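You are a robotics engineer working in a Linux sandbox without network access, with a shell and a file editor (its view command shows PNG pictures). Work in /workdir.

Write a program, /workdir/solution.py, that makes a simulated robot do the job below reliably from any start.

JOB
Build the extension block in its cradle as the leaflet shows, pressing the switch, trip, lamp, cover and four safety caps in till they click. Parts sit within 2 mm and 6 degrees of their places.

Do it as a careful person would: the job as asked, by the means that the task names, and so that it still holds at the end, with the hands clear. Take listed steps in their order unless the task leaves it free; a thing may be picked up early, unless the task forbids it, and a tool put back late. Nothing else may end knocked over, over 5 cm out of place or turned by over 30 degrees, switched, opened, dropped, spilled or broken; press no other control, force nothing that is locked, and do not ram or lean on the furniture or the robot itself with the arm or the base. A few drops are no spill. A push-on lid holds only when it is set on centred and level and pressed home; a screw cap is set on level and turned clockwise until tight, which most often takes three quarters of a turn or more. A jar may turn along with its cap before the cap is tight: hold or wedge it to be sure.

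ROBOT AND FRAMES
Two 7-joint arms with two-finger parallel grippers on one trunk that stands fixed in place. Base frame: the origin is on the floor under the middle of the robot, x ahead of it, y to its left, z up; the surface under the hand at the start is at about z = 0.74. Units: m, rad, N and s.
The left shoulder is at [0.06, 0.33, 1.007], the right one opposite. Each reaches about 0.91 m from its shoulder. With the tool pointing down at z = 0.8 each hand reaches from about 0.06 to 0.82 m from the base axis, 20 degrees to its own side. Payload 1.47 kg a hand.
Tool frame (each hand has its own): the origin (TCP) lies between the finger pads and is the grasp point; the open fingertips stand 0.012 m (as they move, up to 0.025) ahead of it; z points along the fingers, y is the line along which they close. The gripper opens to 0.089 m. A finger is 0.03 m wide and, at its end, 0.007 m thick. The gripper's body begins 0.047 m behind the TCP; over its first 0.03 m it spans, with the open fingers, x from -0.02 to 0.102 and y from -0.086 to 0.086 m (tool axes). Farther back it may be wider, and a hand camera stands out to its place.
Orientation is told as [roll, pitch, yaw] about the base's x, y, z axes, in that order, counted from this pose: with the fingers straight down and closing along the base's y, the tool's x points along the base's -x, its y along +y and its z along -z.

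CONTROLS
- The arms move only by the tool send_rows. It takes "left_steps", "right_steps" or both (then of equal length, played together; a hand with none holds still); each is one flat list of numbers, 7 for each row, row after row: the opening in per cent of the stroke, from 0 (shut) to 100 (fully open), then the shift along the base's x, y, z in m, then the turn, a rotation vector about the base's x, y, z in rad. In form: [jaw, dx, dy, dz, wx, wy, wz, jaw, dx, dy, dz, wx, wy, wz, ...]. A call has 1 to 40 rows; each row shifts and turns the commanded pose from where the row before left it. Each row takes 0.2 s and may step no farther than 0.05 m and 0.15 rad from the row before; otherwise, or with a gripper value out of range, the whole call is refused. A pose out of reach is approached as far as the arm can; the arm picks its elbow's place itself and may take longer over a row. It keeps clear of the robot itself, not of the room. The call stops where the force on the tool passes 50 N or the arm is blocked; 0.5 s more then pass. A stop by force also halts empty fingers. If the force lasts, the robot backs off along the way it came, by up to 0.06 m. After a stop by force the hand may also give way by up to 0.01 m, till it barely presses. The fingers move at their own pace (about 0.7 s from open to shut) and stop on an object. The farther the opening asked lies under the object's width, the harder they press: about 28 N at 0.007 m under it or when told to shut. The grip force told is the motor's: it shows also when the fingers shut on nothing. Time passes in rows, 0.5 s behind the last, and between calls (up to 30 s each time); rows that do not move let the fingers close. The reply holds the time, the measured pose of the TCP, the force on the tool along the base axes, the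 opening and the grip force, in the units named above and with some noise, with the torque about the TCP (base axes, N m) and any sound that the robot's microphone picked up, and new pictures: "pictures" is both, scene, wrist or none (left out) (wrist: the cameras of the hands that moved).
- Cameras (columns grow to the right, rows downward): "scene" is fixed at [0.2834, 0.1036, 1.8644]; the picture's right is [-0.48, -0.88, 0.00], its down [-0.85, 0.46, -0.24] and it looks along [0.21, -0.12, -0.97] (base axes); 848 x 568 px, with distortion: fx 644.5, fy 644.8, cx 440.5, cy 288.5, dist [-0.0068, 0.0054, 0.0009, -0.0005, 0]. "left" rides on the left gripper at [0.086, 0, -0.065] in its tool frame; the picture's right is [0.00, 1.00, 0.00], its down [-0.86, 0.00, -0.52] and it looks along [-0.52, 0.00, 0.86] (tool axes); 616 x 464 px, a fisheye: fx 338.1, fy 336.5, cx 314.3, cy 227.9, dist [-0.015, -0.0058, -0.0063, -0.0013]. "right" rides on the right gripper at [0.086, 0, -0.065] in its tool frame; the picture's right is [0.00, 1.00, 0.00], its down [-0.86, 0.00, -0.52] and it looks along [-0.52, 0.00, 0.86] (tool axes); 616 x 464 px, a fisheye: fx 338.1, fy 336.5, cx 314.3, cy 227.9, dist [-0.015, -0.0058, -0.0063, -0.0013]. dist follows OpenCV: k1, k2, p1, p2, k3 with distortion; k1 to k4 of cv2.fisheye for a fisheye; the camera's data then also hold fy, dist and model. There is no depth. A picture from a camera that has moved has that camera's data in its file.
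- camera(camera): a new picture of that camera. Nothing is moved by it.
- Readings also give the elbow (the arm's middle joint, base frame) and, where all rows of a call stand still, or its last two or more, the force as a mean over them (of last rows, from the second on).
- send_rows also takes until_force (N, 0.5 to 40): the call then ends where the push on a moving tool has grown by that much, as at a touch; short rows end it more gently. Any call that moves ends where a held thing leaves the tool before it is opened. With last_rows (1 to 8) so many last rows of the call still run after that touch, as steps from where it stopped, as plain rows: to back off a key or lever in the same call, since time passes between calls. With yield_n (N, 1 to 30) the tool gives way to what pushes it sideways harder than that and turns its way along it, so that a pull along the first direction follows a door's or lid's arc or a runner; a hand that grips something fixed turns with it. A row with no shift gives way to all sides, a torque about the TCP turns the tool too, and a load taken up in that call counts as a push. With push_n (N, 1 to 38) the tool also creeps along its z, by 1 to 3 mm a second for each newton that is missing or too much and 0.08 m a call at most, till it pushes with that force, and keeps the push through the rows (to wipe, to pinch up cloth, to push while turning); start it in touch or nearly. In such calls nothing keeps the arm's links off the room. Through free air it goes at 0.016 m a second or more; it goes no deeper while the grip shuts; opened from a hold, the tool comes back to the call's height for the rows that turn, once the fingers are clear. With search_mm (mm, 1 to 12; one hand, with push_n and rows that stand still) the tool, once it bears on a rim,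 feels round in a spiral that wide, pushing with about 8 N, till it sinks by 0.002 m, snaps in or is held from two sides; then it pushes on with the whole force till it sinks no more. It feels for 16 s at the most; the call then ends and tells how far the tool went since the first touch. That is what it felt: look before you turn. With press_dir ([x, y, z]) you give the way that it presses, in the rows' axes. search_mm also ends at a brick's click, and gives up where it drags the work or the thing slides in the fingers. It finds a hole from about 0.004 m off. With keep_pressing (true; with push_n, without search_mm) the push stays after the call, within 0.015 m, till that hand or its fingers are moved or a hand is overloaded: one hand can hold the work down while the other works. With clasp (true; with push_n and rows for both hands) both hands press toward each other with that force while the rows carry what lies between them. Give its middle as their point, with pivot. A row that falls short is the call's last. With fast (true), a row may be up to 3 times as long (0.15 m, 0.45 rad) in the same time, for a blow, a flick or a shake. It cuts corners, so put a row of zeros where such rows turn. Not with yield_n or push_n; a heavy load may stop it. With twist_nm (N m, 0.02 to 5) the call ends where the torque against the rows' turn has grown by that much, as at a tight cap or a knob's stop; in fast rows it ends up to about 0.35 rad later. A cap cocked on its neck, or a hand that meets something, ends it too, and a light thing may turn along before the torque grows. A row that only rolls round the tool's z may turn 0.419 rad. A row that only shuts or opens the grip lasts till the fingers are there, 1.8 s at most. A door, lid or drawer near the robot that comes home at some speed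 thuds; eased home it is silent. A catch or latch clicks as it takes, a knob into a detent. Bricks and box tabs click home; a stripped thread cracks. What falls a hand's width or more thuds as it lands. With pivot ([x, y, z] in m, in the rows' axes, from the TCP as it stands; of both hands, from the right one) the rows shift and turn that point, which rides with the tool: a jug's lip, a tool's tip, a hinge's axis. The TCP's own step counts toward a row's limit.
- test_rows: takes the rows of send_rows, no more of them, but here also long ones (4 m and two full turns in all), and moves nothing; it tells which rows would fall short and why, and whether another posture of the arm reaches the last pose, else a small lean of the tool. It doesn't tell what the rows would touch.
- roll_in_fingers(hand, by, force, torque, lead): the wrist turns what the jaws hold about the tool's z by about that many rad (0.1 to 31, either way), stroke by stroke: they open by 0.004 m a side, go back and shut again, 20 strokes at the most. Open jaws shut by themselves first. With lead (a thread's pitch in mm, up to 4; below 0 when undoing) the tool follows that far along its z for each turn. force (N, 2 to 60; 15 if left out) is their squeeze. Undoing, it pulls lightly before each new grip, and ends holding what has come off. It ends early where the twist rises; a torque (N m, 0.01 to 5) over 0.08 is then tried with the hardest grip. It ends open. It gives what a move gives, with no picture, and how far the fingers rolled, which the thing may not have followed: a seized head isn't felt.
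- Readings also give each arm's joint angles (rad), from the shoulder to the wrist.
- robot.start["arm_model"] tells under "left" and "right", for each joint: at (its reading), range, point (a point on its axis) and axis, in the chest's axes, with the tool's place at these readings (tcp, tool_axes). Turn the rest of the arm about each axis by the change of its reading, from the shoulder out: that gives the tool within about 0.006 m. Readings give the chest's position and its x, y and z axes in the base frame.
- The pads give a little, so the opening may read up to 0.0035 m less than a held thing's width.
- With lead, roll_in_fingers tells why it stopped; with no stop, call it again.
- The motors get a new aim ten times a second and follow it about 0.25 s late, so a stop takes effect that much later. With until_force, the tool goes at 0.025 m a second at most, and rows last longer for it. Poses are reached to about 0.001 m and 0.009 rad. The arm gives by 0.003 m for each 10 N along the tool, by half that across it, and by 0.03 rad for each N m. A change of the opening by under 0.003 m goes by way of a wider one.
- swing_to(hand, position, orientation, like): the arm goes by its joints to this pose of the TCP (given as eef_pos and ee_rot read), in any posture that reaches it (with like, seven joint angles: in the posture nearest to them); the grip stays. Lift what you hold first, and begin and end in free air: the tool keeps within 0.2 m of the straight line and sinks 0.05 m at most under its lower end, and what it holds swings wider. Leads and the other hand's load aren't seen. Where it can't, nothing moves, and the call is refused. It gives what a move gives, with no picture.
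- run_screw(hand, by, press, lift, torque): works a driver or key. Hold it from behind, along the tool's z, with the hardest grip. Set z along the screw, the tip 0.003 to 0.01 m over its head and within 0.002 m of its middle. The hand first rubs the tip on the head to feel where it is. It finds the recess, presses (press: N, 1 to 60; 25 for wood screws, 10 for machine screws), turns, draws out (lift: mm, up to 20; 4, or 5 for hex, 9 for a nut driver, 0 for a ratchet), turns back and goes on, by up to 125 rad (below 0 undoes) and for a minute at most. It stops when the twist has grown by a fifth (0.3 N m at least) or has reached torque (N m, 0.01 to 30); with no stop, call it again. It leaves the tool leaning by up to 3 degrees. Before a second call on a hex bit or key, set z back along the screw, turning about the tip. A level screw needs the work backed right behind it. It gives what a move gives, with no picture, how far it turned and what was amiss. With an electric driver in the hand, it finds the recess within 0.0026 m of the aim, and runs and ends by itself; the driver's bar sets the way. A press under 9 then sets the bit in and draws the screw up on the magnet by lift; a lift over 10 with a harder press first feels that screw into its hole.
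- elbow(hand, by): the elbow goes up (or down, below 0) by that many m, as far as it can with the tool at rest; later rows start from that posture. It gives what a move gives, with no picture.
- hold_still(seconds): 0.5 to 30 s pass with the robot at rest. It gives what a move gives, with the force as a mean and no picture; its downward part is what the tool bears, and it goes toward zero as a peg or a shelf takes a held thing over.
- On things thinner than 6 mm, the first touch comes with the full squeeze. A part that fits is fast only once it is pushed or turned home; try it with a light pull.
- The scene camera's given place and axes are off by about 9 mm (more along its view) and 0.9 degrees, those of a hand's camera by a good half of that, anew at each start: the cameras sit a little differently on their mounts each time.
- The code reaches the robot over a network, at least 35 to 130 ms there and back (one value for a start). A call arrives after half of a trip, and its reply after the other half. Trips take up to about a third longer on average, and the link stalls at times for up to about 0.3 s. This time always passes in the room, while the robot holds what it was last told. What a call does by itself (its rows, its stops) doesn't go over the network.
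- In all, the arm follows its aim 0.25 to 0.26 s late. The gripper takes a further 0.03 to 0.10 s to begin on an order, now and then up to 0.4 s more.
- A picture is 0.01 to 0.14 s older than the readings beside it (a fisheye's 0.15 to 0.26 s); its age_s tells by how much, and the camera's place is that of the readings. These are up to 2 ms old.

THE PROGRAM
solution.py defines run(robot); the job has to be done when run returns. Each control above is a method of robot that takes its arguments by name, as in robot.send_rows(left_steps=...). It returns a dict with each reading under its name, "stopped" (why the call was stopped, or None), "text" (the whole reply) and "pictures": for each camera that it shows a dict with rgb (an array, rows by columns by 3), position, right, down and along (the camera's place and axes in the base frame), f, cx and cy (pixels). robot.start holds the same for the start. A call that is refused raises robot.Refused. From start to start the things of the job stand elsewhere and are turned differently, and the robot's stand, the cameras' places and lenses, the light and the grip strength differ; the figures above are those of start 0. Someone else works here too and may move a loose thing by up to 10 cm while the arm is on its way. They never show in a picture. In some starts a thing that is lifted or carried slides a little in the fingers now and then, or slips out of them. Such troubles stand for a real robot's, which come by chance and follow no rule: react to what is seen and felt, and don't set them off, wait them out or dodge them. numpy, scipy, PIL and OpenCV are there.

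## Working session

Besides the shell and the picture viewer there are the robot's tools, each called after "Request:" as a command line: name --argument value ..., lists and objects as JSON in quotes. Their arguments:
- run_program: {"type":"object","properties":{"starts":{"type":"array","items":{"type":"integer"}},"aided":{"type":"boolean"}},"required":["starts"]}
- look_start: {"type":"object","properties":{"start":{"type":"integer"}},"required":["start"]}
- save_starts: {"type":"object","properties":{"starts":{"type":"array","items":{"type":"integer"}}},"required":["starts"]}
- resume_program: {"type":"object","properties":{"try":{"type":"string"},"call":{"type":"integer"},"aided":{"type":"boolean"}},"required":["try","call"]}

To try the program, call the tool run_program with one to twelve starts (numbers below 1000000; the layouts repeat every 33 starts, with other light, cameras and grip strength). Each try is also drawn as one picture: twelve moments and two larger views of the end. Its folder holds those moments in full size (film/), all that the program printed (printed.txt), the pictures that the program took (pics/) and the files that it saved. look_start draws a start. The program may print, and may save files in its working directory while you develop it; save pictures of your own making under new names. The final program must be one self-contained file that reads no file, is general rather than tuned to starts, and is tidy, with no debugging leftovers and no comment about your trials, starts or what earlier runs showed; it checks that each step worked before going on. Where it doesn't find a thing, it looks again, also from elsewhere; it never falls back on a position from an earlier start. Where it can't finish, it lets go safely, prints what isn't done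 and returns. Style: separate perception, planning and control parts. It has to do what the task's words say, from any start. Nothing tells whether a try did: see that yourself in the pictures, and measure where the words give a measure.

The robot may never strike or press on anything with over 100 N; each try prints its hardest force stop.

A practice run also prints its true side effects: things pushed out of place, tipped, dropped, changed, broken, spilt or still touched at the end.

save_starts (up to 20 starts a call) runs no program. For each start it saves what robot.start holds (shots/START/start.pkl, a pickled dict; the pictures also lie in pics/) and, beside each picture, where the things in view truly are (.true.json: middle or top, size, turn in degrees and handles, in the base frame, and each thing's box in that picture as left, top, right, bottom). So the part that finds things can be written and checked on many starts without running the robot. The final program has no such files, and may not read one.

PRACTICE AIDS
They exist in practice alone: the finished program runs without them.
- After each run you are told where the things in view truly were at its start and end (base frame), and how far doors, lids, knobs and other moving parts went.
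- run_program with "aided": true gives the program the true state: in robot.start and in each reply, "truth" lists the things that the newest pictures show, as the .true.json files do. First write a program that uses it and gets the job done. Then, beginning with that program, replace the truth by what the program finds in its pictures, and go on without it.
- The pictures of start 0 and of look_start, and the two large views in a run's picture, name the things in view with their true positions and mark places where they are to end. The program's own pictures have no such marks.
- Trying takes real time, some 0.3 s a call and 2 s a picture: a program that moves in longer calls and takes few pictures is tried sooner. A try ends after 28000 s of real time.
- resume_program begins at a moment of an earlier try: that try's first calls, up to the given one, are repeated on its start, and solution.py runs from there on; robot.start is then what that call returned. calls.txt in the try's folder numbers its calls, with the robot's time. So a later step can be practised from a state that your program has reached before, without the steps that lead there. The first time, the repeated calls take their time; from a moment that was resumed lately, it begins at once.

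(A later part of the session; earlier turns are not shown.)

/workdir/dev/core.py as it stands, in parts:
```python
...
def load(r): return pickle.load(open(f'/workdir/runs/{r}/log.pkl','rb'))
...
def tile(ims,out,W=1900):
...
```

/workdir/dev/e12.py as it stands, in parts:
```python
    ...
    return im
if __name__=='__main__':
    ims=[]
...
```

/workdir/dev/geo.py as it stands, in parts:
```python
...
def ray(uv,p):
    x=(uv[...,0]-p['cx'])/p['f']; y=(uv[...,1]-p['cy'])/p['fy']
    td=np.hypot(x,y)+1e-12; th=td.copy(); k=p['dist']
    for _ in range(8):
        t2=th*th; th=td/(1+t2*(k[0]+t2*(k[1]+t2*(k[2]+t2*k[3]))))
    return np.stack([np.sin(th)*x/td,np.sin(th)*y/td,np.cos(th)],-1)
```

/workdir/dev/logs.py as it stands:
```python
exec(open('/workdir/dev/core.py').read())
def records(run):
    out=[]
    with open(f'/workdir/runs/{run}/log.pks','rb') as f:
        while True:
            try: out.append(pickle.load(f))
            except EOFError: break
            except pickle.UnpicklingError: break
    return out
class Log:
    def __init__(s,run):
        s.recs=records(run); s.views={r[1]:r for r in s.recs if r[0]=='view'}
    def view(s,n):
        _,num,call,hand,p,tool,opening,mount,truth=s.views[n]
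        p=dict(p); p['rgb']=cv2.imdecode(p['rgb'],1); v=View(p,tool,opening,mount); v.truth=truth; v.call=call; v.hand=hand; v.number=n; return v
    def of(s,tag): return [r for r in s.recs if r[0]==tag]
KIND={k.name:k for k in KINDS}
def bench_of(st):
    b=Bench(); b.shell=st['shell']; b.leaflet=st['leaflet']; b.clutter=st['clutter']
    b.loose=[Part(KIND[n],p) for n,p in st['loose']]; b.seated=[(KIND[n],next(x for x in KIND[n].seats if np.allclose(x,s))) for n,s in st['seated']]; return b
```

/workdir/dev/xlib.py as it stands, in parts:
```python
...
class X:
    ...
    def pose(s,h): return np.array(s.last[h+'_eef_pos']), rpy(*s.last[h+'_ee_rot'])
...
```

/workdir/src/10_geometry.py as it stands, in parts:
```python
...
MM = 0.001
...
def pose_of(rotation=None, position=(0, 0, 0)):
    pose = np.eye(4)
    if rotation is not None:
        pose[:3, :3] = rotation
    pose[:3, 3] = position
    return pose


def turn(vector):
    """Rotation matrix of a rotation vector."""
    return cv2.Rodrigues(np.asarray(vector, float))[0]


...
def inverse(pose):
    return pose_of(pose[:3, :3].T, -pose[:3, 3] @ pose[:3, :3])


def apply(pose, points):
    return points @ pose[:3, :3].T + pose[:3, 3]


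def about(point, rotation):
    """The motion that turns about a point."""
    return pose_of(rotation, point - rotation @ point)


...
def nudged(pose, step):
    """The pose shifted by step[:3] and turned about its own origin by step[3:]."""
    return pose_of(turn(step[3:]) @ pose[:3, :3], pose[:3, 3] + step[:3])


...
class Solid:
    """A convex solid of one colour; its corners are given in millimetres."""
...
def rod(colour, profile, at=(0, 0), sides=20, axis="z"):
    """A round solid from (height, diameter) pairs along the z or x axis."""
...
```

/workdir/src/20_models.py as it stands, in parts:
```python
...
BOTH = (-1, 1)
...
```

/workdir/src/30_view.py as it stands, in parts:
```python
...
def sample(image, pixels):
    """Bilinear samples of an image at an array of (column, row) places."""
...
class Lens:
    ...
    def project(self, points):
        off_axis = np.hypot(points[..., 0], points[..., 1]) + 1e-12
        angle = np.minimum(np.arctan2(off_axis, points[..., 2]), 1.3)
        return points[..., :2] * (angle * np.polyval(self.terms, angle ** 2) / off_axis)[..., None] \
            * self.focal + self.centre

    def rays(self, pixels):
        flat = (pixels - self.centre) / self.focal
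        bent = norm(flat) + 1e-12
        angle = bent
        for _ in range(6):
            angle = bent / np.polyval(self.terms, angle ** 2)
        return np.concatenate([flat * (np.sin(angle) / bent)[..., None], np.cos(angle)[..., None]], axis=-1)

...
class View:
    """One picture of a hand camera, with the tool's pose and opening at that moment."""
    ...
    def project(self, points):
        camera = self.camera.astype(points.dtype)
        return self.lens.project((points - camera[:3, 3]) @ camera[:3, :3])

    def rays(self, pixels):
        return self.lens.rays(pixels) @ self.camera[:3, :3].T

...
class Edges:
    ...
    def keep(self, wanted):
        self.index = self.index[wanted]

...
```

View /workdir/v/a.png

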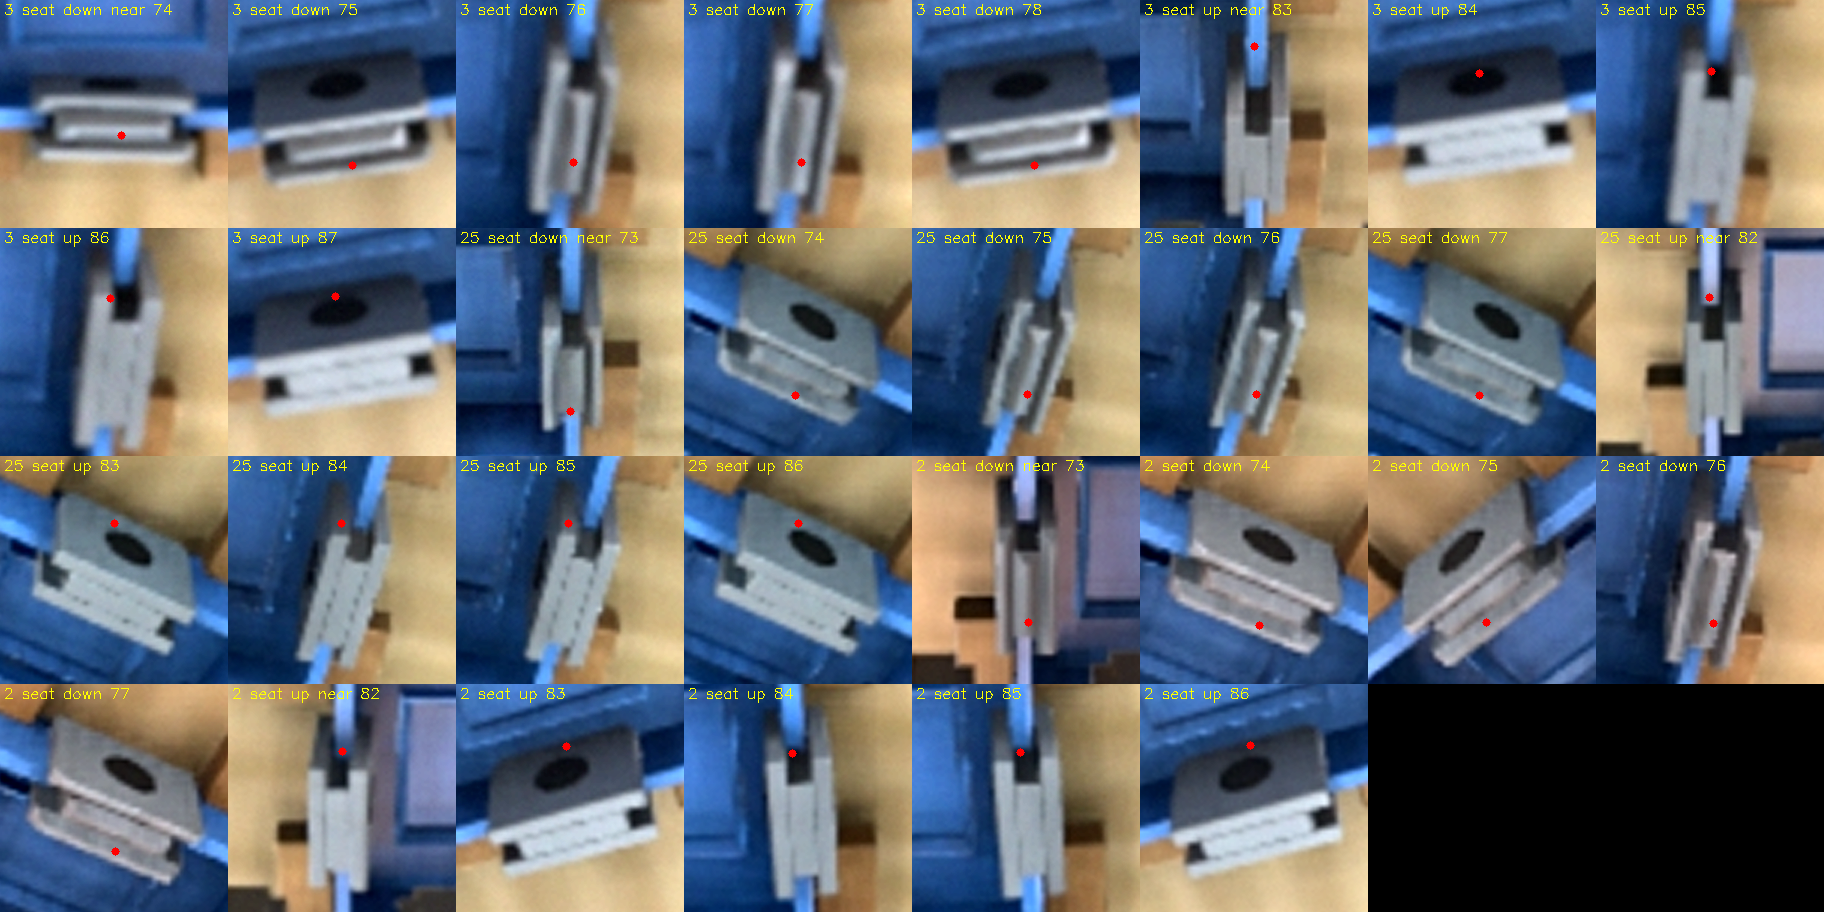

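```bash
cd /workdir && cat > dev/elib.py <<'E'
exec(open('/workdir/dev/logs.py').read())
K=KIND['cord entry']
DATA=pickle.load(open('/workdir/keep/entry.pkl','rb'))
def mk(r):
    _,num,call,hand,p,tool,opening,mount,truth=r
    p=dict(p); p['rgb']=cv2.imdecode(p['rgb'],1); v=View(p,tool,opening,mount); v.number=num; return v
class Lite:
    def __init__(s,solids):
        s.solids=solids; s.planes=np.vstack([x.planes for x in solids]); s.first_plane=np.cumsum([0]+[len(x.planes) for x in solids[:-1]]); s.corners=np.vstack([x.corners for x in solids])
def entry(fi=1.1,fo=0,fy=1.1,nx=0.8,ny=1.1,h=2,hn=2,W=10.8,T=4.25,G=1.625,N=7.5,H=17.4,hz=8.6,hd=7.6):
    S=[Solid(SLATE,[(s*x,t*y,z) for s in BOTH for t in BOTH for x,y,z in ((G-nx,N-ny,0),(G,N,hn),(G,N,H))]),
       rod(HOLE,[(-T-.1,hd),(T+.1,hd)],at=(0,hz),sides=16,axis='x')]
    S+=[Solid(SLATE,[(s*x,t*y,z) for t in BOTH for x,y,z in ((G+fi,W-fy,0),(T-fo,W-fy,0),(G,W,h),(T,W,h),(G,W,H),(T,W,H))]) for s in BOTH]
    return Lite(S)
def faces(shape,eye,rays):
    height=(shape.planes[:,:3]@eye+shape.planes[:,3]).astype(np.float32)
    rate=rays.astype(np.float32)@shape.planes[:,:3].T.astype(np.float32); rate[rate==0]=1e-12
    share=-height/rate
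    enters=np.maximum.reduceat(np.where(rate<0,share,0),shape.first_plane,axis=1)
    leaves=np.minimum.reduceat(np.where(rate>0,share,9),shape.first_plane,axis=1)
    first=np.where(enters<leaves,enters,np.inf).min(axis=1)
    return np.where(np.isfinite(first),np.argmax(np.abs(share-first[:,None])<1e-6,axis=1),-1)
def window(v,shape,pose,pad=5):
    q=v.project(apply(pose,shape.corners)); lo=np.maximum(q.min(0)-pad,0).astype(int); hi=np.minimum(q.max(0)+pad+1,v.lens.size).astype(int); return lo,hi
def labels(v,shape,pose,lo,hi,S=3):
    px=(np.mgrid[lo[0]*S:hi[0]*S,lo[1]*S:hi[1]*S].T+0.5)/S-0.5
    return faces(shape,apply(inverse(pose),v.eye),v.rays(px).reshape(-1,3)@pose[:3,:3]).reshape(px.shape[:2])
def layers(lab,blur=0.9,S=3):
    ks=np.unique(lab)
    return ks,np.stack([cv2.GaussianBlur((lab==k).astype(np.float32),(0,0),blur*S)[S//2::S,S//2::S] for k in ks],-1)
E
cat > dev/e14.py <<'E'
exec(open('/workdir/dev/elib.py').read())
def resid(v,shape,pose,lo,hi,blur=0.8,pic=False):
    ks,A=layers(labels(v,shape,pose,lo,hi),blur); I=v.rgb[lo[1]:hi[1],lo[0]:hi[0]].astype(np.float32)
    yy,xx=np.mgrid[-1:1:A.shape[0]*1j,-1:1:A.shape[1]*1j]
    big=A[...,A.sum((0,1))>60]
    B=np.concatenate([A,big*xx[...,None],big*yy[...,None],A[...,:1]*np.stack([xx*xx,xx*yy,yy*yy],-1)],-1).reshape(xx.size,-1)
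    c=np.linalg.solve(B.T@B+1e-3*np.eye(B.shape[1]),B.T@(I.reshape(-1,3)-100)); R=(B@c+100).reshape(I.shape)
    return (I,R) if pic else (I-R).ravel()/I.std()
rng=np.random.default_rng(1)
items=[(d,r) for d in DATA if d['tag'] in('flat mat','down mat','side mat','re flat mat','re down mat','re side mat','down wood') for r in d['views']]
items=[items[k] for k in rng.permutation(len(items))[:30]]
V=[mk(r) for d,r in items]; P=[d['pose'] for d,r in items]
par=dict(fi=1.1,fo=0.2,fy=1.1,nx=0.8,ny=1.1,h=2,hn=2,W=10.8,T=4.25,G=1.625,N=7.5,H=17.4,hz=8.6,hd=7.6)
Wn=[window(v,entry(),p) for v,p in zip(V,P)]
C=pose_of(position=K.shape.middle)
for it in range(5):
    sh=entry(**par); alts=[entry(**{**par,k:par[k]+0.15}) for k in par]; HH=np.eye(len(par))*1; gg=0; keep=[]; tot=0
    for v,p,w in zip(V,P,Wn):
        r=resid(v,sh,p,*w); tot+=r@r/len(r)
        st=np.diag([1.5e-4]*3+[0.015]*3)
        Jp=np.array([resid(v,sh,nudged(p@C,s)@inverse(C),*w)-resid(v,sh,nudged(p@C,-s)@inverse(C),*w) for s in st]).T/2
        Js=np.array([resid(v,a,p,*w)-r for a in alts]).T if it>0 else np.zeros((len(r),len(par)))
        Hp=np.linalg.inv(Jp.T@Jp+np.eye(6)*1.0); X_=Js.T@Jp
        HH=HH+Js.T@Js-X_@Hp@X_.T; gg=gg+Js.T@r-X_@Hp@(Jp.T@r); keep.append((Hp,X_,Jp.T@r))
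    ds=-np.linalg.solve(HH,gg)
    for k,dv in zip(par,ds): par[k]=max(0.02,par[k]+0.15*dv)
    P=[nudged(p@C,np.diag(st)*(-Hp@(g+X_.T@ds)))@inverse(C) for p,(Hp,X_,g) in zip(P,keep)]
    print(it,round(tot/len(V),4),{k:round(float(x),2) for k,x in par.items()},flush=True)
sh=entry(**par); ims=[]
for v,p,w in list(zip(V,P,Wn))[:12]:
    I,R=resid(v,sh,p,*w,pic=True); ims.append(cv2.resize(np.clip(np.hstack([I,R])*255/I.max(),0,255).astype(np.uint8)[...,::-1],None,fx=4,fy=4,interpolation=cv2.INTER_CUBIC))
tile(ims,'v/a.png')
E
time python dev/e14.py
```

```text
0 0.0814 {'fi': 1.1, 'fo': 0.2, 'fy': 1.1, 'nx': 0.8, 'ny': 1.1, 'h': 2.0, 'hn': 2.0, 'W': 10.8, 'T': 4.25, 'G': 1.62, 'N': 7.5, 'H': 17.4, 'hz': 8.6, 'hd': 7.6}
1 0.0654 {'fi': 1.14, 'fo': 0.19, 'fy': 1.24, 'nx': 1.0, 'ny': 1.21, 'h': 2.0, 'hn': 1.95, 'W': 10.87, 'T': 4.26, 'G': 1.72, 'N': 7.57, 'H': 17.43, 'hz': 8.63, 'hd': 7.7}
2 0.0542 {'fi': 1.18, 'fo': 0.21, 'fy': 1.33, 'nx': 1.18, 'ny': 1.3, 'h': 2.03, 'hn': 1.9, 'W': 10.89, 'T': 4.29, 'G': 1.76, 'N': 7.64, 'H': 17.47, 'hz': 8.66, 'hd': 7.78}
3 0.0483 {'fi': 1.19, 'fo': 0.22, 'fy': 1.41, 'nx': 1.34, 'ny': 1.41, 'h': 2.1, 'hn': 1.88, 'W': 10.92, 'T': 4.29, 'G': 1.79, 'N': 7.69, 'H': 17.55, 'hz': 8.7, 'hd': 7.86}
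4 0.0457 {'fi': 1.23, 'fo': 0.24, 'fy': 1.49, 'nx': 1.47, 'ny': 1.54, 'h': 2.16, 'hn': 1.84, 'W': 10.95, 'T': 4.31, 'G': 1.8, 'N': 7.7, 'H': 17.6, 'hz': 8.76, 'hd': 7.92}
real	1m24.030s
user	1m15.441s
sys	0m8.520s
```

View /workdir/v/a.png

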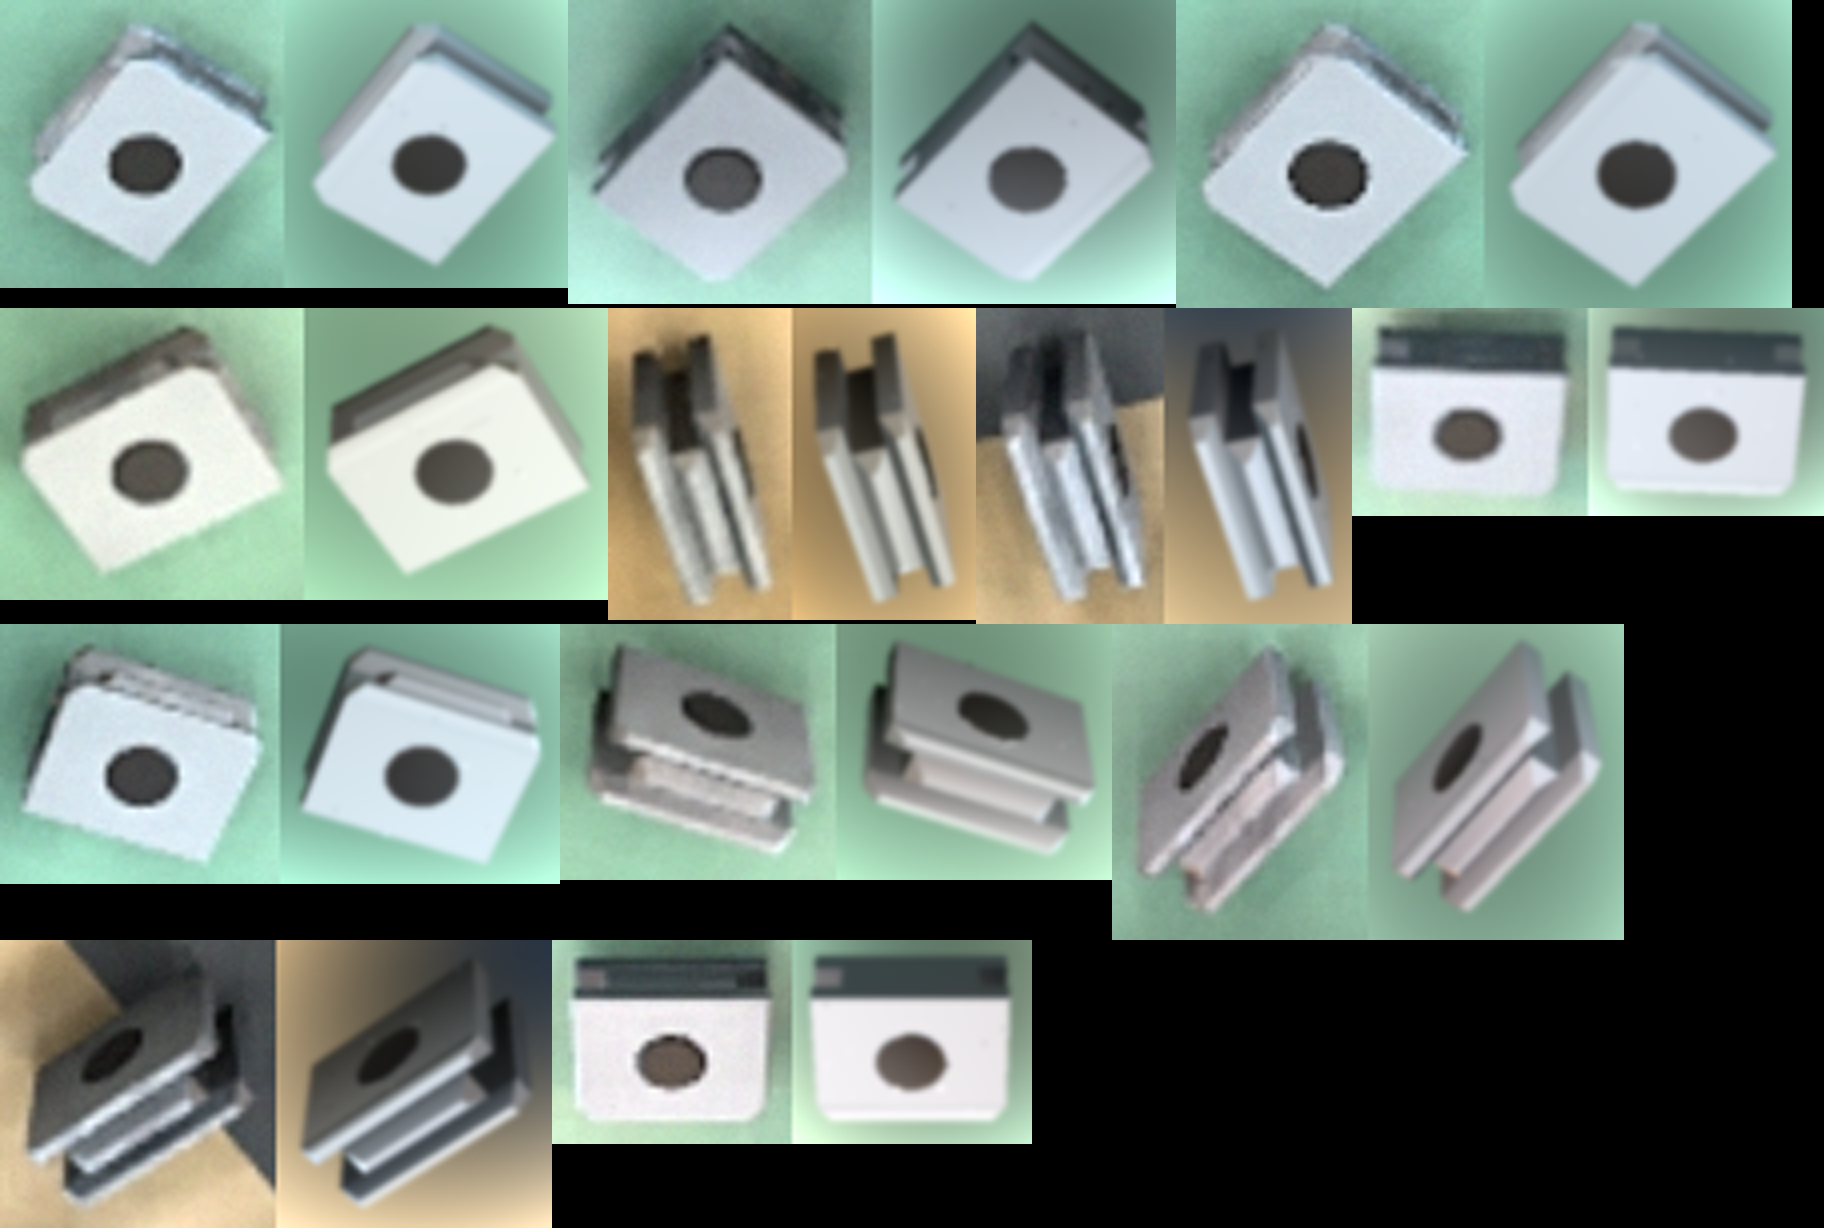

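```bash
cd /workdir && cat > dev/e15.py <<'E'
exec(open('/workdir/dev/elib.py').read())
FLIP=about(K.shape.middle,turn(X*np.pi))
def mis(v,shape,pose,lo,hi,mode,sig,blur,power):
    ks,A=layers(labels(v,shape,pose,lo,hi),blur); I=(v.rgb if mode=='lin' else v.smooth*100)[lo[1]:hi[1],lo[0]:hi[0]].astype(np.float32); R=0
    for k in range(len(ks)):
        a=A[...,k:k+1].repeat(3,-1); w=a**power+1e-12
        R=R+a*cv2.GaussianBlur(w*I,(0,0),sig)/cv2.GaussianBlur(w,(0,0),sig)
    return ((I-R)**2).sum(-1)
def evaluate(f,show=True):
    out=collections.defaultdict(list)
    for d,vs in zip(DATA,VS):
        t=d['tag'].split(); key=' '.join(t[:2] if t[0] in('re','seat') else t[:1])+(' near' if 'near' in t else '')
        out[key].append((f(d,vs),d['run'][9:],vs[0].number))
    for k,x in sorted(out.items()):
        x.sort(); print('  %-14s n=%2d'%(k,len(x)),'med %.2f max %.2f'%(x[len(x)//2][0],x[-1][0]),' '.join('%.2f(%s:%d)'%e for e in x[:5]))
VS=[[mk(r) for r in d['views']] for d in DATA]
for vs in VS:
    for v in vs: v.smooth=None
if __name__=='__main__':
  for name,sh in (('small',entry(fi=1.4,fy=1.5,nx=1.4,ny=1.5)),('big',entry(fi=1.4,fy=1.5,nx=1.5,ny=1.5,W=11,T=4.3,G=1.8,N=7.7,hd=8))):
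    for sig,blur,power in ((4,0.7,4),(3,0.9,6)):
        def f(d,vs):
            s=[]
            for v in vs:
                w=window(v,K.shape,d['pose']); a,b=(mis(v,sh,p,*w,'lin',sig,blur,power).sum() for p in (d['pose'],d['pose']@FLIP)); s.append(np.log(b/a))
            return np.mean(s)
        print(name,sig,blur,power); evaluate(f)
E
sed -i 's/v=View(p,tool,opening,mount); v.number=num; return v/v=View(p,tool,opening,mount); v.number=num; v.smooth=v.smooth if keep else None; return v/; s/def mk(r):/def mk(r,keep=False):/' dev/elib.py; time python dev/e15.py
```

```text
small 4 0.7 4
  down           n=24 med 1.07 max 1.30 0.45(6:41) 0.76(2:37) 0.88(18:37) 0.91(18:35) 0.91(25:39)
  flat           n=48 med 0.18 max 0.38 -0.20(14:57) -0.16(14:55) 0.07(25:63) 0.08(14:65) 0.09(14:27)
  re down        n= 8 med 0.85 max 1.49 0.02(2:43) 0.47(18:41) 0.63(22:43) 0.76(11:43) 0.85(6:43)
  re flat        n=16 med 0.12 max 0.66 -0.60(6:33) -0.55(22:33) -0.54(11:33) -0.48(25:33) -0.48(14:33)
  re seat        n= 3 med 0.39 max 0.64 0.38(25:78) 0.39(3:79) 0.64(2:78)
  re side        n= 8 med 0.26 max 1.22 0.06(3:51) 0.12(22:51) 0.18(18:49) 0.19(11:51) 0.26(6:51)
  re start       n= 8 med 0.16 max 0.41 -0.15(18:23) -0.12(25:23) -0.11(6:23) 0.02(3:23) 0.16(14:23)
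  seat down      n= 6 med 0.42 max 0.50 0.31(2:74) 0.37(25:76) 0.38(25:74) 0.42(3:75) 0.47(2:76)
  seat down near n= 3 med 0.44 max 0.80 0.42(25:73) 0.44(2:73) 0.80(3:74)
  seat up        n= 6 med 0.47 max 0.51 0.33(25:85) 0.34(3:84) 0.37(25:83) 0.47(2:85) 0.48(2:83)
  seat up near   n= 3 med -0.09 max -0.06 -0.11(3:83) -0.09(25:82) -0.06(2:82)
  side           n=24 med 0.38 max 0.67 0.08(22:49) 0.09(22:47) 0.17(25:47) 0.25(3:49) 0.30(18:43)
  start          n=16 med 0.62 max 1.02 0.26(11:21) 0.27(2:19) 0.39(25:21) 0.46(25:19) 0.47(2:21)
small 3 0.9 6
  down           n=24 med 1.03 max 1.33 0.42(6:41) 0.70(2:37) 0.84(25:39) 0.84(18:37) 0.86(18:35)
  flat           n=48 med 0.18 max 0.41 -0.22(14:57) -0.17(14:55) 0.04(25:63) 0.06(14:65) 0.07(14:27)
  re down        n= 8 med 0.78 max 1.33 0.02(2:43) 0.51(18:41) 0.58(22:43) 0.75(25:43) 0.78(11:43)
  re flat        n=16 med 0.08 max 0.60 -0.60(6:33) -0.56(11:33) -0.53(22:33) -0.46(25:33) -0.45(14:33)
  re seat        n= 3 med 0.43 max 0.67 0.39(25:78) 0.43(3:79) 0.67(2:78)
  re side        n= 8 med 0.26 max 1.23 0.03(3:51) 0.11(22:51) 0.16(11:51) 0.18(18:49) 0.26(6:51)
  re start       n= 8 med 0.19 max 0.40 -0.17(18:23) -0.09(25:23) -0.08(6:23) 0.06(3:23) 0.19(14:23)
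  seat down      n= 6 med 0.43 max 0.52 0.33(2:74) 0.42(3:75) 0.42(25:76) 0.43(25:74) 0.50(2:76)
  seat down near n= 3 med 0.48 max 0.83 0.45(25:73) 0.48(2:73) 0.83(3:74)
  seat up        n= 6 med 0.54 max 0.63 0.38(25:85) 0.41(3:84) 0.42(25:83) 0.54(2:85) 0.55(2:83)
  seat up near   n= 3 med -0.10 max -0.08 -0.10(25:82) -0.10(3:83) -0.08(2:82)
  side           n=24 med 0.36 max 0.67 0.07(22:49) 0.08(22:47) 0.13(25:47) 0.26(2:49) 0.28(22:45)
  start          n=16 med 0.70 max 0.93 0.30(11:21) 0.30(2:19) 0.38(25:21) 0.43(25:19) 0.51(2:21)
big 4 0.7 4
  down           n=24 med 0.97 max 1.22 0.46(6:41) 0.74(18:37) 0.76(2:37) 0.83(18:35) 0.86(3:41)
  flat           n=48 med 0.21 max 0.42 -0.16(14:57) -0.12(14:55) 0.05(25:59) 0.06(14:27) 0.06(14:65)
  re down        n= 8 med 0.93 max 1.12 0.02(2:43) 0.51(18:41) 0.69(22:43) 0.80(11:43) 0.93(6:43)
  re flat        n=16 med 0.13 max 0.74 -0.63(22:33) -0.56(25:33) -0.54(6:33) -0.50(11:33) -0.42(14:33)
  re seat        n= 3 med 0.39 max 0.59 0.38(3:79) 0.39(25:78) 0.59(2:78)
  re side        n= 8 med 0.29 max 1.08 0.12(22:51) 0.14(3:51) 0.19(6:51) 0.24(18:49) 0.29(11:51)
  re start       n= 8 med 0.21 max 0.51 -0.32(6:23) -0.18(18:23) -0.02(3:23) 0.13(25:23) 0.21(14:23)
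  seat down      n= 6 med 0.43 max 0.50 0.34(2:74) 0.34(25:76) 0.36(25:74) 0.43(2:76) 0.46(3:75)
  seat down near n= 3 med 0.49 max 0.86 0.42(25:73) 0.49(2:73) 0.86(3:74)
  seat up        n= 6 med 0.44 max 0.49 0.28(3:84) 0.32(25:85) 0.36(25:83) 0.44(2:85) 0.44(2:83)
  seat up near   n= 3 med -0.10 max -0.08 -0.12(3:83) -0.10(25:82) -0.08(2:82)
  side           n=24 med 0.40 max 0.73 0.07(22:49) 0.08(22:47) 0.19(25:47) 0.23(11:49) 0.25(3:49)
  start          n=16 med 0.67 max 1.05 0.30(2:19) 0.38(11:21) 0.39(2:21) 0.45(25:21) 0.54(18:19)
big 3 0.9 6
  down           n=24 med 0.90 max 1.24 0.43(6:41) 0.68(18:37) 0.69(2:37) 0.76(18:35) 0.79(25:39)
  flat           n=48 med 0.19 max 0.46 -0.17(14:57) -0.13(14:55) 0.04(14:27) 0.05(14:65) 0.05(25:59)
  re down        n= 8 med 0.83 max 1.14 0.01(2:43) 0.58(18:41) 0.64(22:43) 0.81(25:43) 0.83(11:43)
  re flat        n=16 med 0.11 max 0.68 -0.60(22:33) -0.55(25:33) -0.53(6:33) -0.51(11:33) -0.39(14:33)
  re seat        n= 3 med 0.42 max 0.60 0.41(3:79) 0.42(25:78) 0.60(2:78)
  re side        n= 8 med 0.25 max 1.08 0.09(3:51) 0.11(22:51) 0.19(6:51) 0.25(18:49) 0.25(11:51)
  re start       n= 8 med 0.22 max 0.55 -0.28(6:23) -0.19(18:23) 0.01(3:23) 0.15(25:23) 0.22(14:23)
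  seat down      n= 6 med 0.45 max 0.50 0.36(2:74) 0.37(25:76) 0.39(25:74) 0.45(2:76) 0.46(3:75)
  seat down near n= 3 med 0.54 max 0.88 0.45(25:73) 0.54(2:73) 0.88(3:74)
  seat up        n= 6 med 0.50 max 0.60 0.32(3:84) 0.38(25:85) 0.42(25:83) 0.50(2:83) 0.50(2:85)
  seat up near   n= 3 med -0.09 max -0.09 -0.10(3:83) -0.09(25:82) -0.09(2:82)
  side           n=24 med 0.38 max 0.75 0.06(22:49) 0.07(22:47) 0.15(25:47) 0.22(22:45) 0.23(11:49)
  start          n=16 med 0.69 max 0.98 0.34(2:19) 0.42(11:21) 0.43(2:21) 0.44(25:21) 0.54(25:19)
real	1m1.623s
user	0m56.781s
sys	0m4.446s
```

```bash
cd /workdir && cat > dev/e16.py <<'E'
__name__='x'; exec(open('/workdir/dev/e15.py').read())
sh=entry(fi=1.4,fy=1.5,nx=1.5,ny=1.5,W=11,T=4.3,G=1.8,N=7.7,hd=8); ims=[]
for a in sys.argv[1:]:
    run,n=a.split(':')
    for d,vs in zip(DATA,VS):
        for v in vs:
            if d['run'][9:]==run and v.number==int(n):
                lo,hi=window(v,K.shape,d['pose']); I=v.rgb[lo[1]:hi[1],lo[0]:hi[0],::-1]
                E=[np.sqrt(mis(v,sh,p,lo,hi,'lin',4,0.7,4))[...,None].repeat(3,-1)*3 for p in (d['pose'],d['pose']@FLIP)]
                im=cv2.resize(np.hstack([I]+E).clip(0,255).astype(np.uint8),None,fx=4,fy=4,interpolation=cv2.INTER_CUBIC); cv2.putText(im,a,(3,14),0,0.5,(0,255,255)); ims.append(im)
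tile(ims,'v/a.png')
E
python dev/e16.py 14:55 14:56 14:58 6:33 22:33 14:27 25:59 6:23 3:83 2:43
```

```text
(no output)
```

View /workdir/v/a.png

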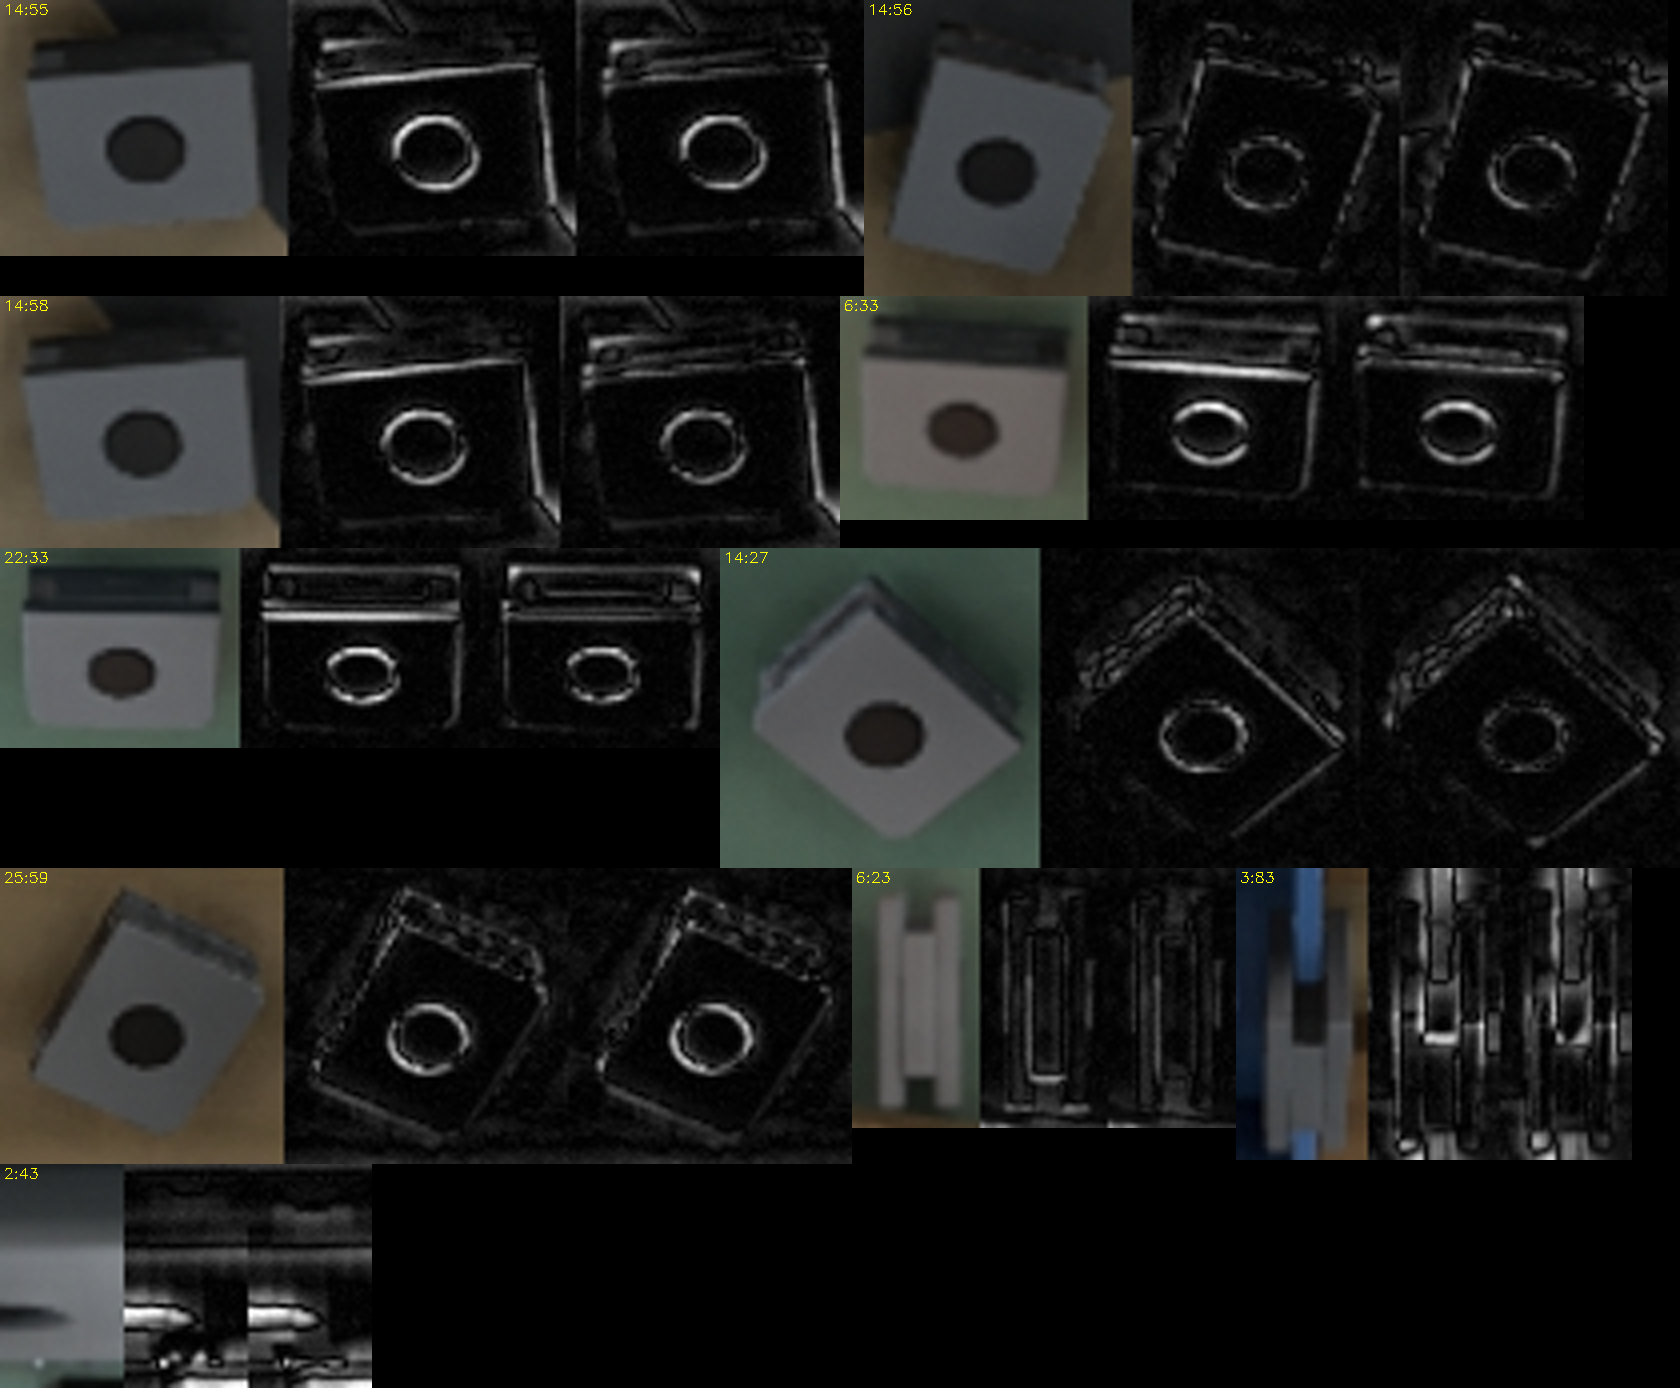

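```bash
cd /workdir && sed -i 's/hz=8.6,hd=7.6):/hz=8.6,hd=7.6,hp=0.1):/; s/(-T-.1,hd),(T+.1,hd)/(-T-hp,hd),(T+hp,hd)/' dev/elib.py && python - <<'E'
s=open('/workdir/dev/e14.py').read()
s=s.replace("par=dict(fi=1.1,fo=0.2,fy=1.1,nx=0.8,ny=1.1,h=2,hn=2,W=10.8,T=4.25,G=1.625,N=7.5,H=17.4,hz=8.6,hd=7.6)","par=dict(fi=1.3,fy=1.6,nx=1.6,ny=1.6,h=2,hn=1.9,W=11,T=4.3,G=1.8,N=7.7,H=17.8,hz=8.9,hd=8,hp=0.2)")
s=s.replace("par[k]+0.15}) for k in par]","par[k]+0.15}) for k in par]; alts2=[entry(**{**par,k:par[k]-0.15}) for k in par]").replace("resid(v,a,p,*w)-r for a in alts]).T if it>0","(resid(v,a,p,*w)-resid(v,b,p,*w))/2 for a,b in zip(alts,alts2)]).T if it>1").replace("ds=-np.linalg.solve(HH,gg)","ds=-1.5*np.linalg.solve(HH,gg)").replace("range(5)","range(8)").replace("max(0.02,","max(0.16,")
open('/workdir/dev/e14.py','w').write(s)
E
cat > dev/e17.py <<'E'
__name__='x'; exec(open('/workdir/dev/e15.py').read())
def draw(A,I,sig,power):
    R=0
    for a in A:
        w=a**power+1e-12; R=R+a*cv2.GaussianBlur(w*I,(0,0),sig)/cv2.GaussianBlur(w,(0,0),sig)
    return R
def mis2(v,shape,pose,lo,hi,sig=4,blur=0.7,power=4,rounds=3,pre=0.6,px=None):
    ks,A=layers(labels(v,shape,pose,lo,hi),blur); A=[A[...,k:k+1].repeat(3,-1) for k in range(len(ks))]
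    grid=np.mgrid[lo[0]:hi[0],lo[1]:hi[1]].T.astype(np.float32); aff=np.dstack([grid-grid.mean((0,1)),np.ones(grid.shape[:2])]); px=grid if px is None else px
    img=cv2.GaussianBlur(v.rgb.astype(np.float32),(0,0),pre)
    for it in range(rounds):
        I=sample(img,px); R=draw(A,I,sig,power); gy,gx=np.gradient(R,axis=(0,1))
        J=np.concatenate([gx[...,None]*aff[:,:,None],gy[...,None]*aff[:,:,None],cv2.Laplacian(R,-1)[...,None]],-1).reshape(-1,7)
        c=np.linalg.lstsq(J,(R-I).ravel())[0]; px=px+1.5*aff@c[:6].reshape(2,3).T
    return (((R-I).ravel()-J@c).reshape(I.shape)**2).sum(-1),px
def sized(**k):
    sh=entry(**k); return Lite([Solid(s.colour,s.corners/MM-(0,0,(k['H']-17.4)/2)) for s in sh.solids])
if sys.argv[1:2]==['go']:
    sh=sized(fi=1.4,fy=1.6,nx=1.6,ny=1.6,W=11,T=4.35,G=1.8,N=7.7,hd=8,H=17.8,hz=8.9,hp=0.2)
    for kw in (dict(blur=1.0,rounds=3),dict(blur=1.0,rounds=6)):
        def f(d,vs):
            s=[]
            for v in vs:
                w=window(v,K.shape,d['pose']); a,b=(mis2(v,sh,p,*w,**kw)[0].sum() for p in (d['pose'],d['pose']@FLIP)); s.append(np.log(b/a))
            return np.mean(s)
        print(kw); evaluate(f)
E
(time python dev/e14.py > /tmp/e14.txt 2>&1) & time python dev/e17.py go; wait; cat /tmp/e14.txt
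```

```text
{'blur': 1.0, 'rounds': 3}
  down           n=24 med 1.00 max 1.33 0.69(11:41) 0.73(11:39) 0.80(25:39) 0.80(2:39) 0.81(25:41)
  flat           n=48 med 0.32 max 0.56 0.10(3:57) 0.16(3:55) 0.17(14:63) 0.20(18:29) 0.21(18:27)
  re down        n= 8 med 0.83 max 1.65 0.07(2:43) 0.38(11:43) 0.74(18:41) 0.79(25:43) 0.83(6:43)
  re flat        n=16 med 0.41 max 0.90 -0.13(18:31) 0.15(11:33) 0.22(3:61) 0.23(6:33) 0.31(25:61)
  re seat        n= 3 med 0.38 max 0.61 0.23(25:78) 0.38(3:79) 0.61(2:78)
  re side        n= 8 med 0.45 max 1.60 -0.03(6:51) 0.04(18:49) 0.26(11:51) 0.28(22:51) 0.45(25:51)
  re start       n= 8 med 0.10 max 0.49 -0.09(25:23) -0.02(22:23) 0.05(3:23) 0.07(14:23) 0.10(11:23)
  seat down      n= 6 med 0.51 max 0.60 0.33(2:74) 0.41(25:74) 0.42(25:76) 0.51(3:75) 0.56(2:76)
  seat down near n= 3 med 0.44 max 0.52 0.36(2:73) 0.44(25:73) 0.52(3:74)
  seat up        n= 6 med 0.35 max 0.42 0.19(25:85) 0.21(25:83) 0.32(3:84) 0.35(2:85) 0.41(3:86)
  seat up near   n= 3 med 0.14 max 0.33 0.10(2:82) 0.14(25:82) 0.33(3:83)
  side           n=24 med 0.50 max 0.74 0.29(2:49) 0.30(18:43) 0.33(11:45) 0.34(6:47) 0.35(3:49)
  start          n=16 med 0.50 max 0.85 0.14(25:19) 0.15(2:19) 0.18(25:21) 0.29(2:21) 0.35(6:21)
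{'blur': 1.0, 'rounds': 6}
  down           n=24 med 0.95 max 1.34 0.69(11:41) 0.72(11:39) 0.80(2:39) 0.82(25:41) 0.83(25:39)
  flat           n=48 med 0.34 max 0.56 0.10(3:57) 0.17(3:55) 0.18(14:63) 0.22(18:27) 0.23(18:29)
  re down        n= 8 med 0.83 max 1.62 0.00(2:43) 0.34(11:43) 0.79(18:41) 0.83(25:43) 0.83(6:43)
  re flat        n=16 med 0.43 max 0.86 -0.10(18:31) 0.20(11:33) 0.23(3:61) 0.28(6:33) 0.31(25:61)
  re seat        n= 3 med 0.36 max 0.66 0.21(25:78) 0.36(3:79) 0.66(2:78)
  re side        n= 8 med 0.39 max 1.42 -0.05(6:51) 0.06(18:49) 0.25(11:51) 0.27(22:51) 0.39(25:51)
  re start       n= 8 med 0.04 max 0.35 -0.13(22:23) -0.10(25:23) -0.04(14:23) -0.00(11:23) 0.04(3:23)
  seat down      n= 6 med 0.49 max 0.58 0.33(2:74) 0.36(25:74) 0.40(25:76) 0.49(3:75) 0.50(2:76)
  seat down near n= 3 med 0.52 max 0.58 0.36(2:73) 0.52(3:74) 0.58(25:73)
  seat up        n= 6 med 0.35 max 0.39 0.18(25:85) 0.18(25:83) 0.31(2:85) 0.35(3:84) 0.36(3:86)
  seat up near   n= 3 med 0.15 max 0.23 -0.00(2:82) 0.15(25:82) 0.23(3:83)
  side           n=24 med 0.47 max 0.72 0.18(2:49) 0.23(11:45) 0.27(18:43) 0.29(6:47) 0.31(2:47)
  start          n=16 med 0.49 max 0.83 0.12(2:19) 0.12(25:19) 0.15(25:21) 0.19(2:21) 0.34(6:19)
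0 0.0816 {'fi': 1.3, 'fy': 1.6, 'nx': 1.6, 'ny': 1.6, 'h': 2.0, 'hn': 1.9, 'W': 11.0, 'T': 4.3, 'G': 1.8, 'N': 7.7, 'H': 17.8, 'hz': 8.9, 'hd': 8.0, 'hp': 0.2}
1 0.0618 {'fi': 1.3, 'fy': 1.6, 'nx': 1.6, 'ny': 1.6, 'h': 2.0, 'hn': 1.9, 'W': 11.0, 'T': 4.3, 'G': 1.8, 'N': 7.7, 'H': 17.8, 'hz': 8.9, 'hd': 8.0, 'hp': 0.2}
2 0.0518 {'fi': 1.23, 'fy': 1.56, 'nx': 1.51, 'ny': 1.6, 'h': 1.96, 'hn': 1.67, 'W': 10.91, 'T': 4.26, 'G': 1.8, 'N': 7.72, 'H': 17.68, 'hz': 8.87, 'hd': 7.93, 'hp': 0.16}
3 0.0471 {'fi': 1.25, 'fy': 1.58, 'nx': 1.52, 'ny': 1.56, 'h': 2.01, 'hn': 1.58, 'W': 10.93, 'T': 4.26, 'G': 1.78, 'N': 7.58, 'H': 17.73, 'hz': 8.9, 'hd': 7.93, 'hp': 0.16}
4 0.0445 {'fi': 1.34, 'fy': 1.53, 'nx': 1.44, 'ny': 1.59, 'h': 2.09, 'hn': 1.56, 'W': 10.93, 'T': 4.25, 'G': 1.72, 'N': 7.61, 'H': 17.75, 'hz': 8.93, 'hd': 7.95, 'hp': 0.16}
5 0.0438 {'fi': 1.3, 'fy': 1.55, 'nx': 1.53, 'ny': 1.59, 'h': 2.05, 'hn': 1.57, 'W': 10.92, 'T': 4.26, 'G': 1.74, 'N': 7.59, 'H': 17.76, 'hz': 8.9, 'hd': 7.96, 'hp': 0.16}
6 0.0436 {'fi': 1.33, 'fy': 1.56, 'nx': 1.5, 'ny': 1.59, 'h': 2.08, 'hn': 1.55, 'W': 10.93, 'T': 4.25, 'G': 1.74, 'N': 7.58, 'H': 17.76, 'hz': 8.9, 'hd': 7.97, 'hp': 0.17}
7 0.0434 {'fi': 1.35, 'fy': 1.57, 'nx': 1.47, 'ny': 1.6, 'h': 2.1, 'hn': 1.51, 'W': 10.93, 'T': 4.25, 'G': 1.72, 'N': 7.62, 'H': 17.77, 'hz': 8.91, 'hd': 7.97, 'hp': 0.16}
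real	1m5.866s
user	1m1.471s
sys	0m3.221s

real	3m23.372s
user	3m1.406s
sys	0m20.978s
```

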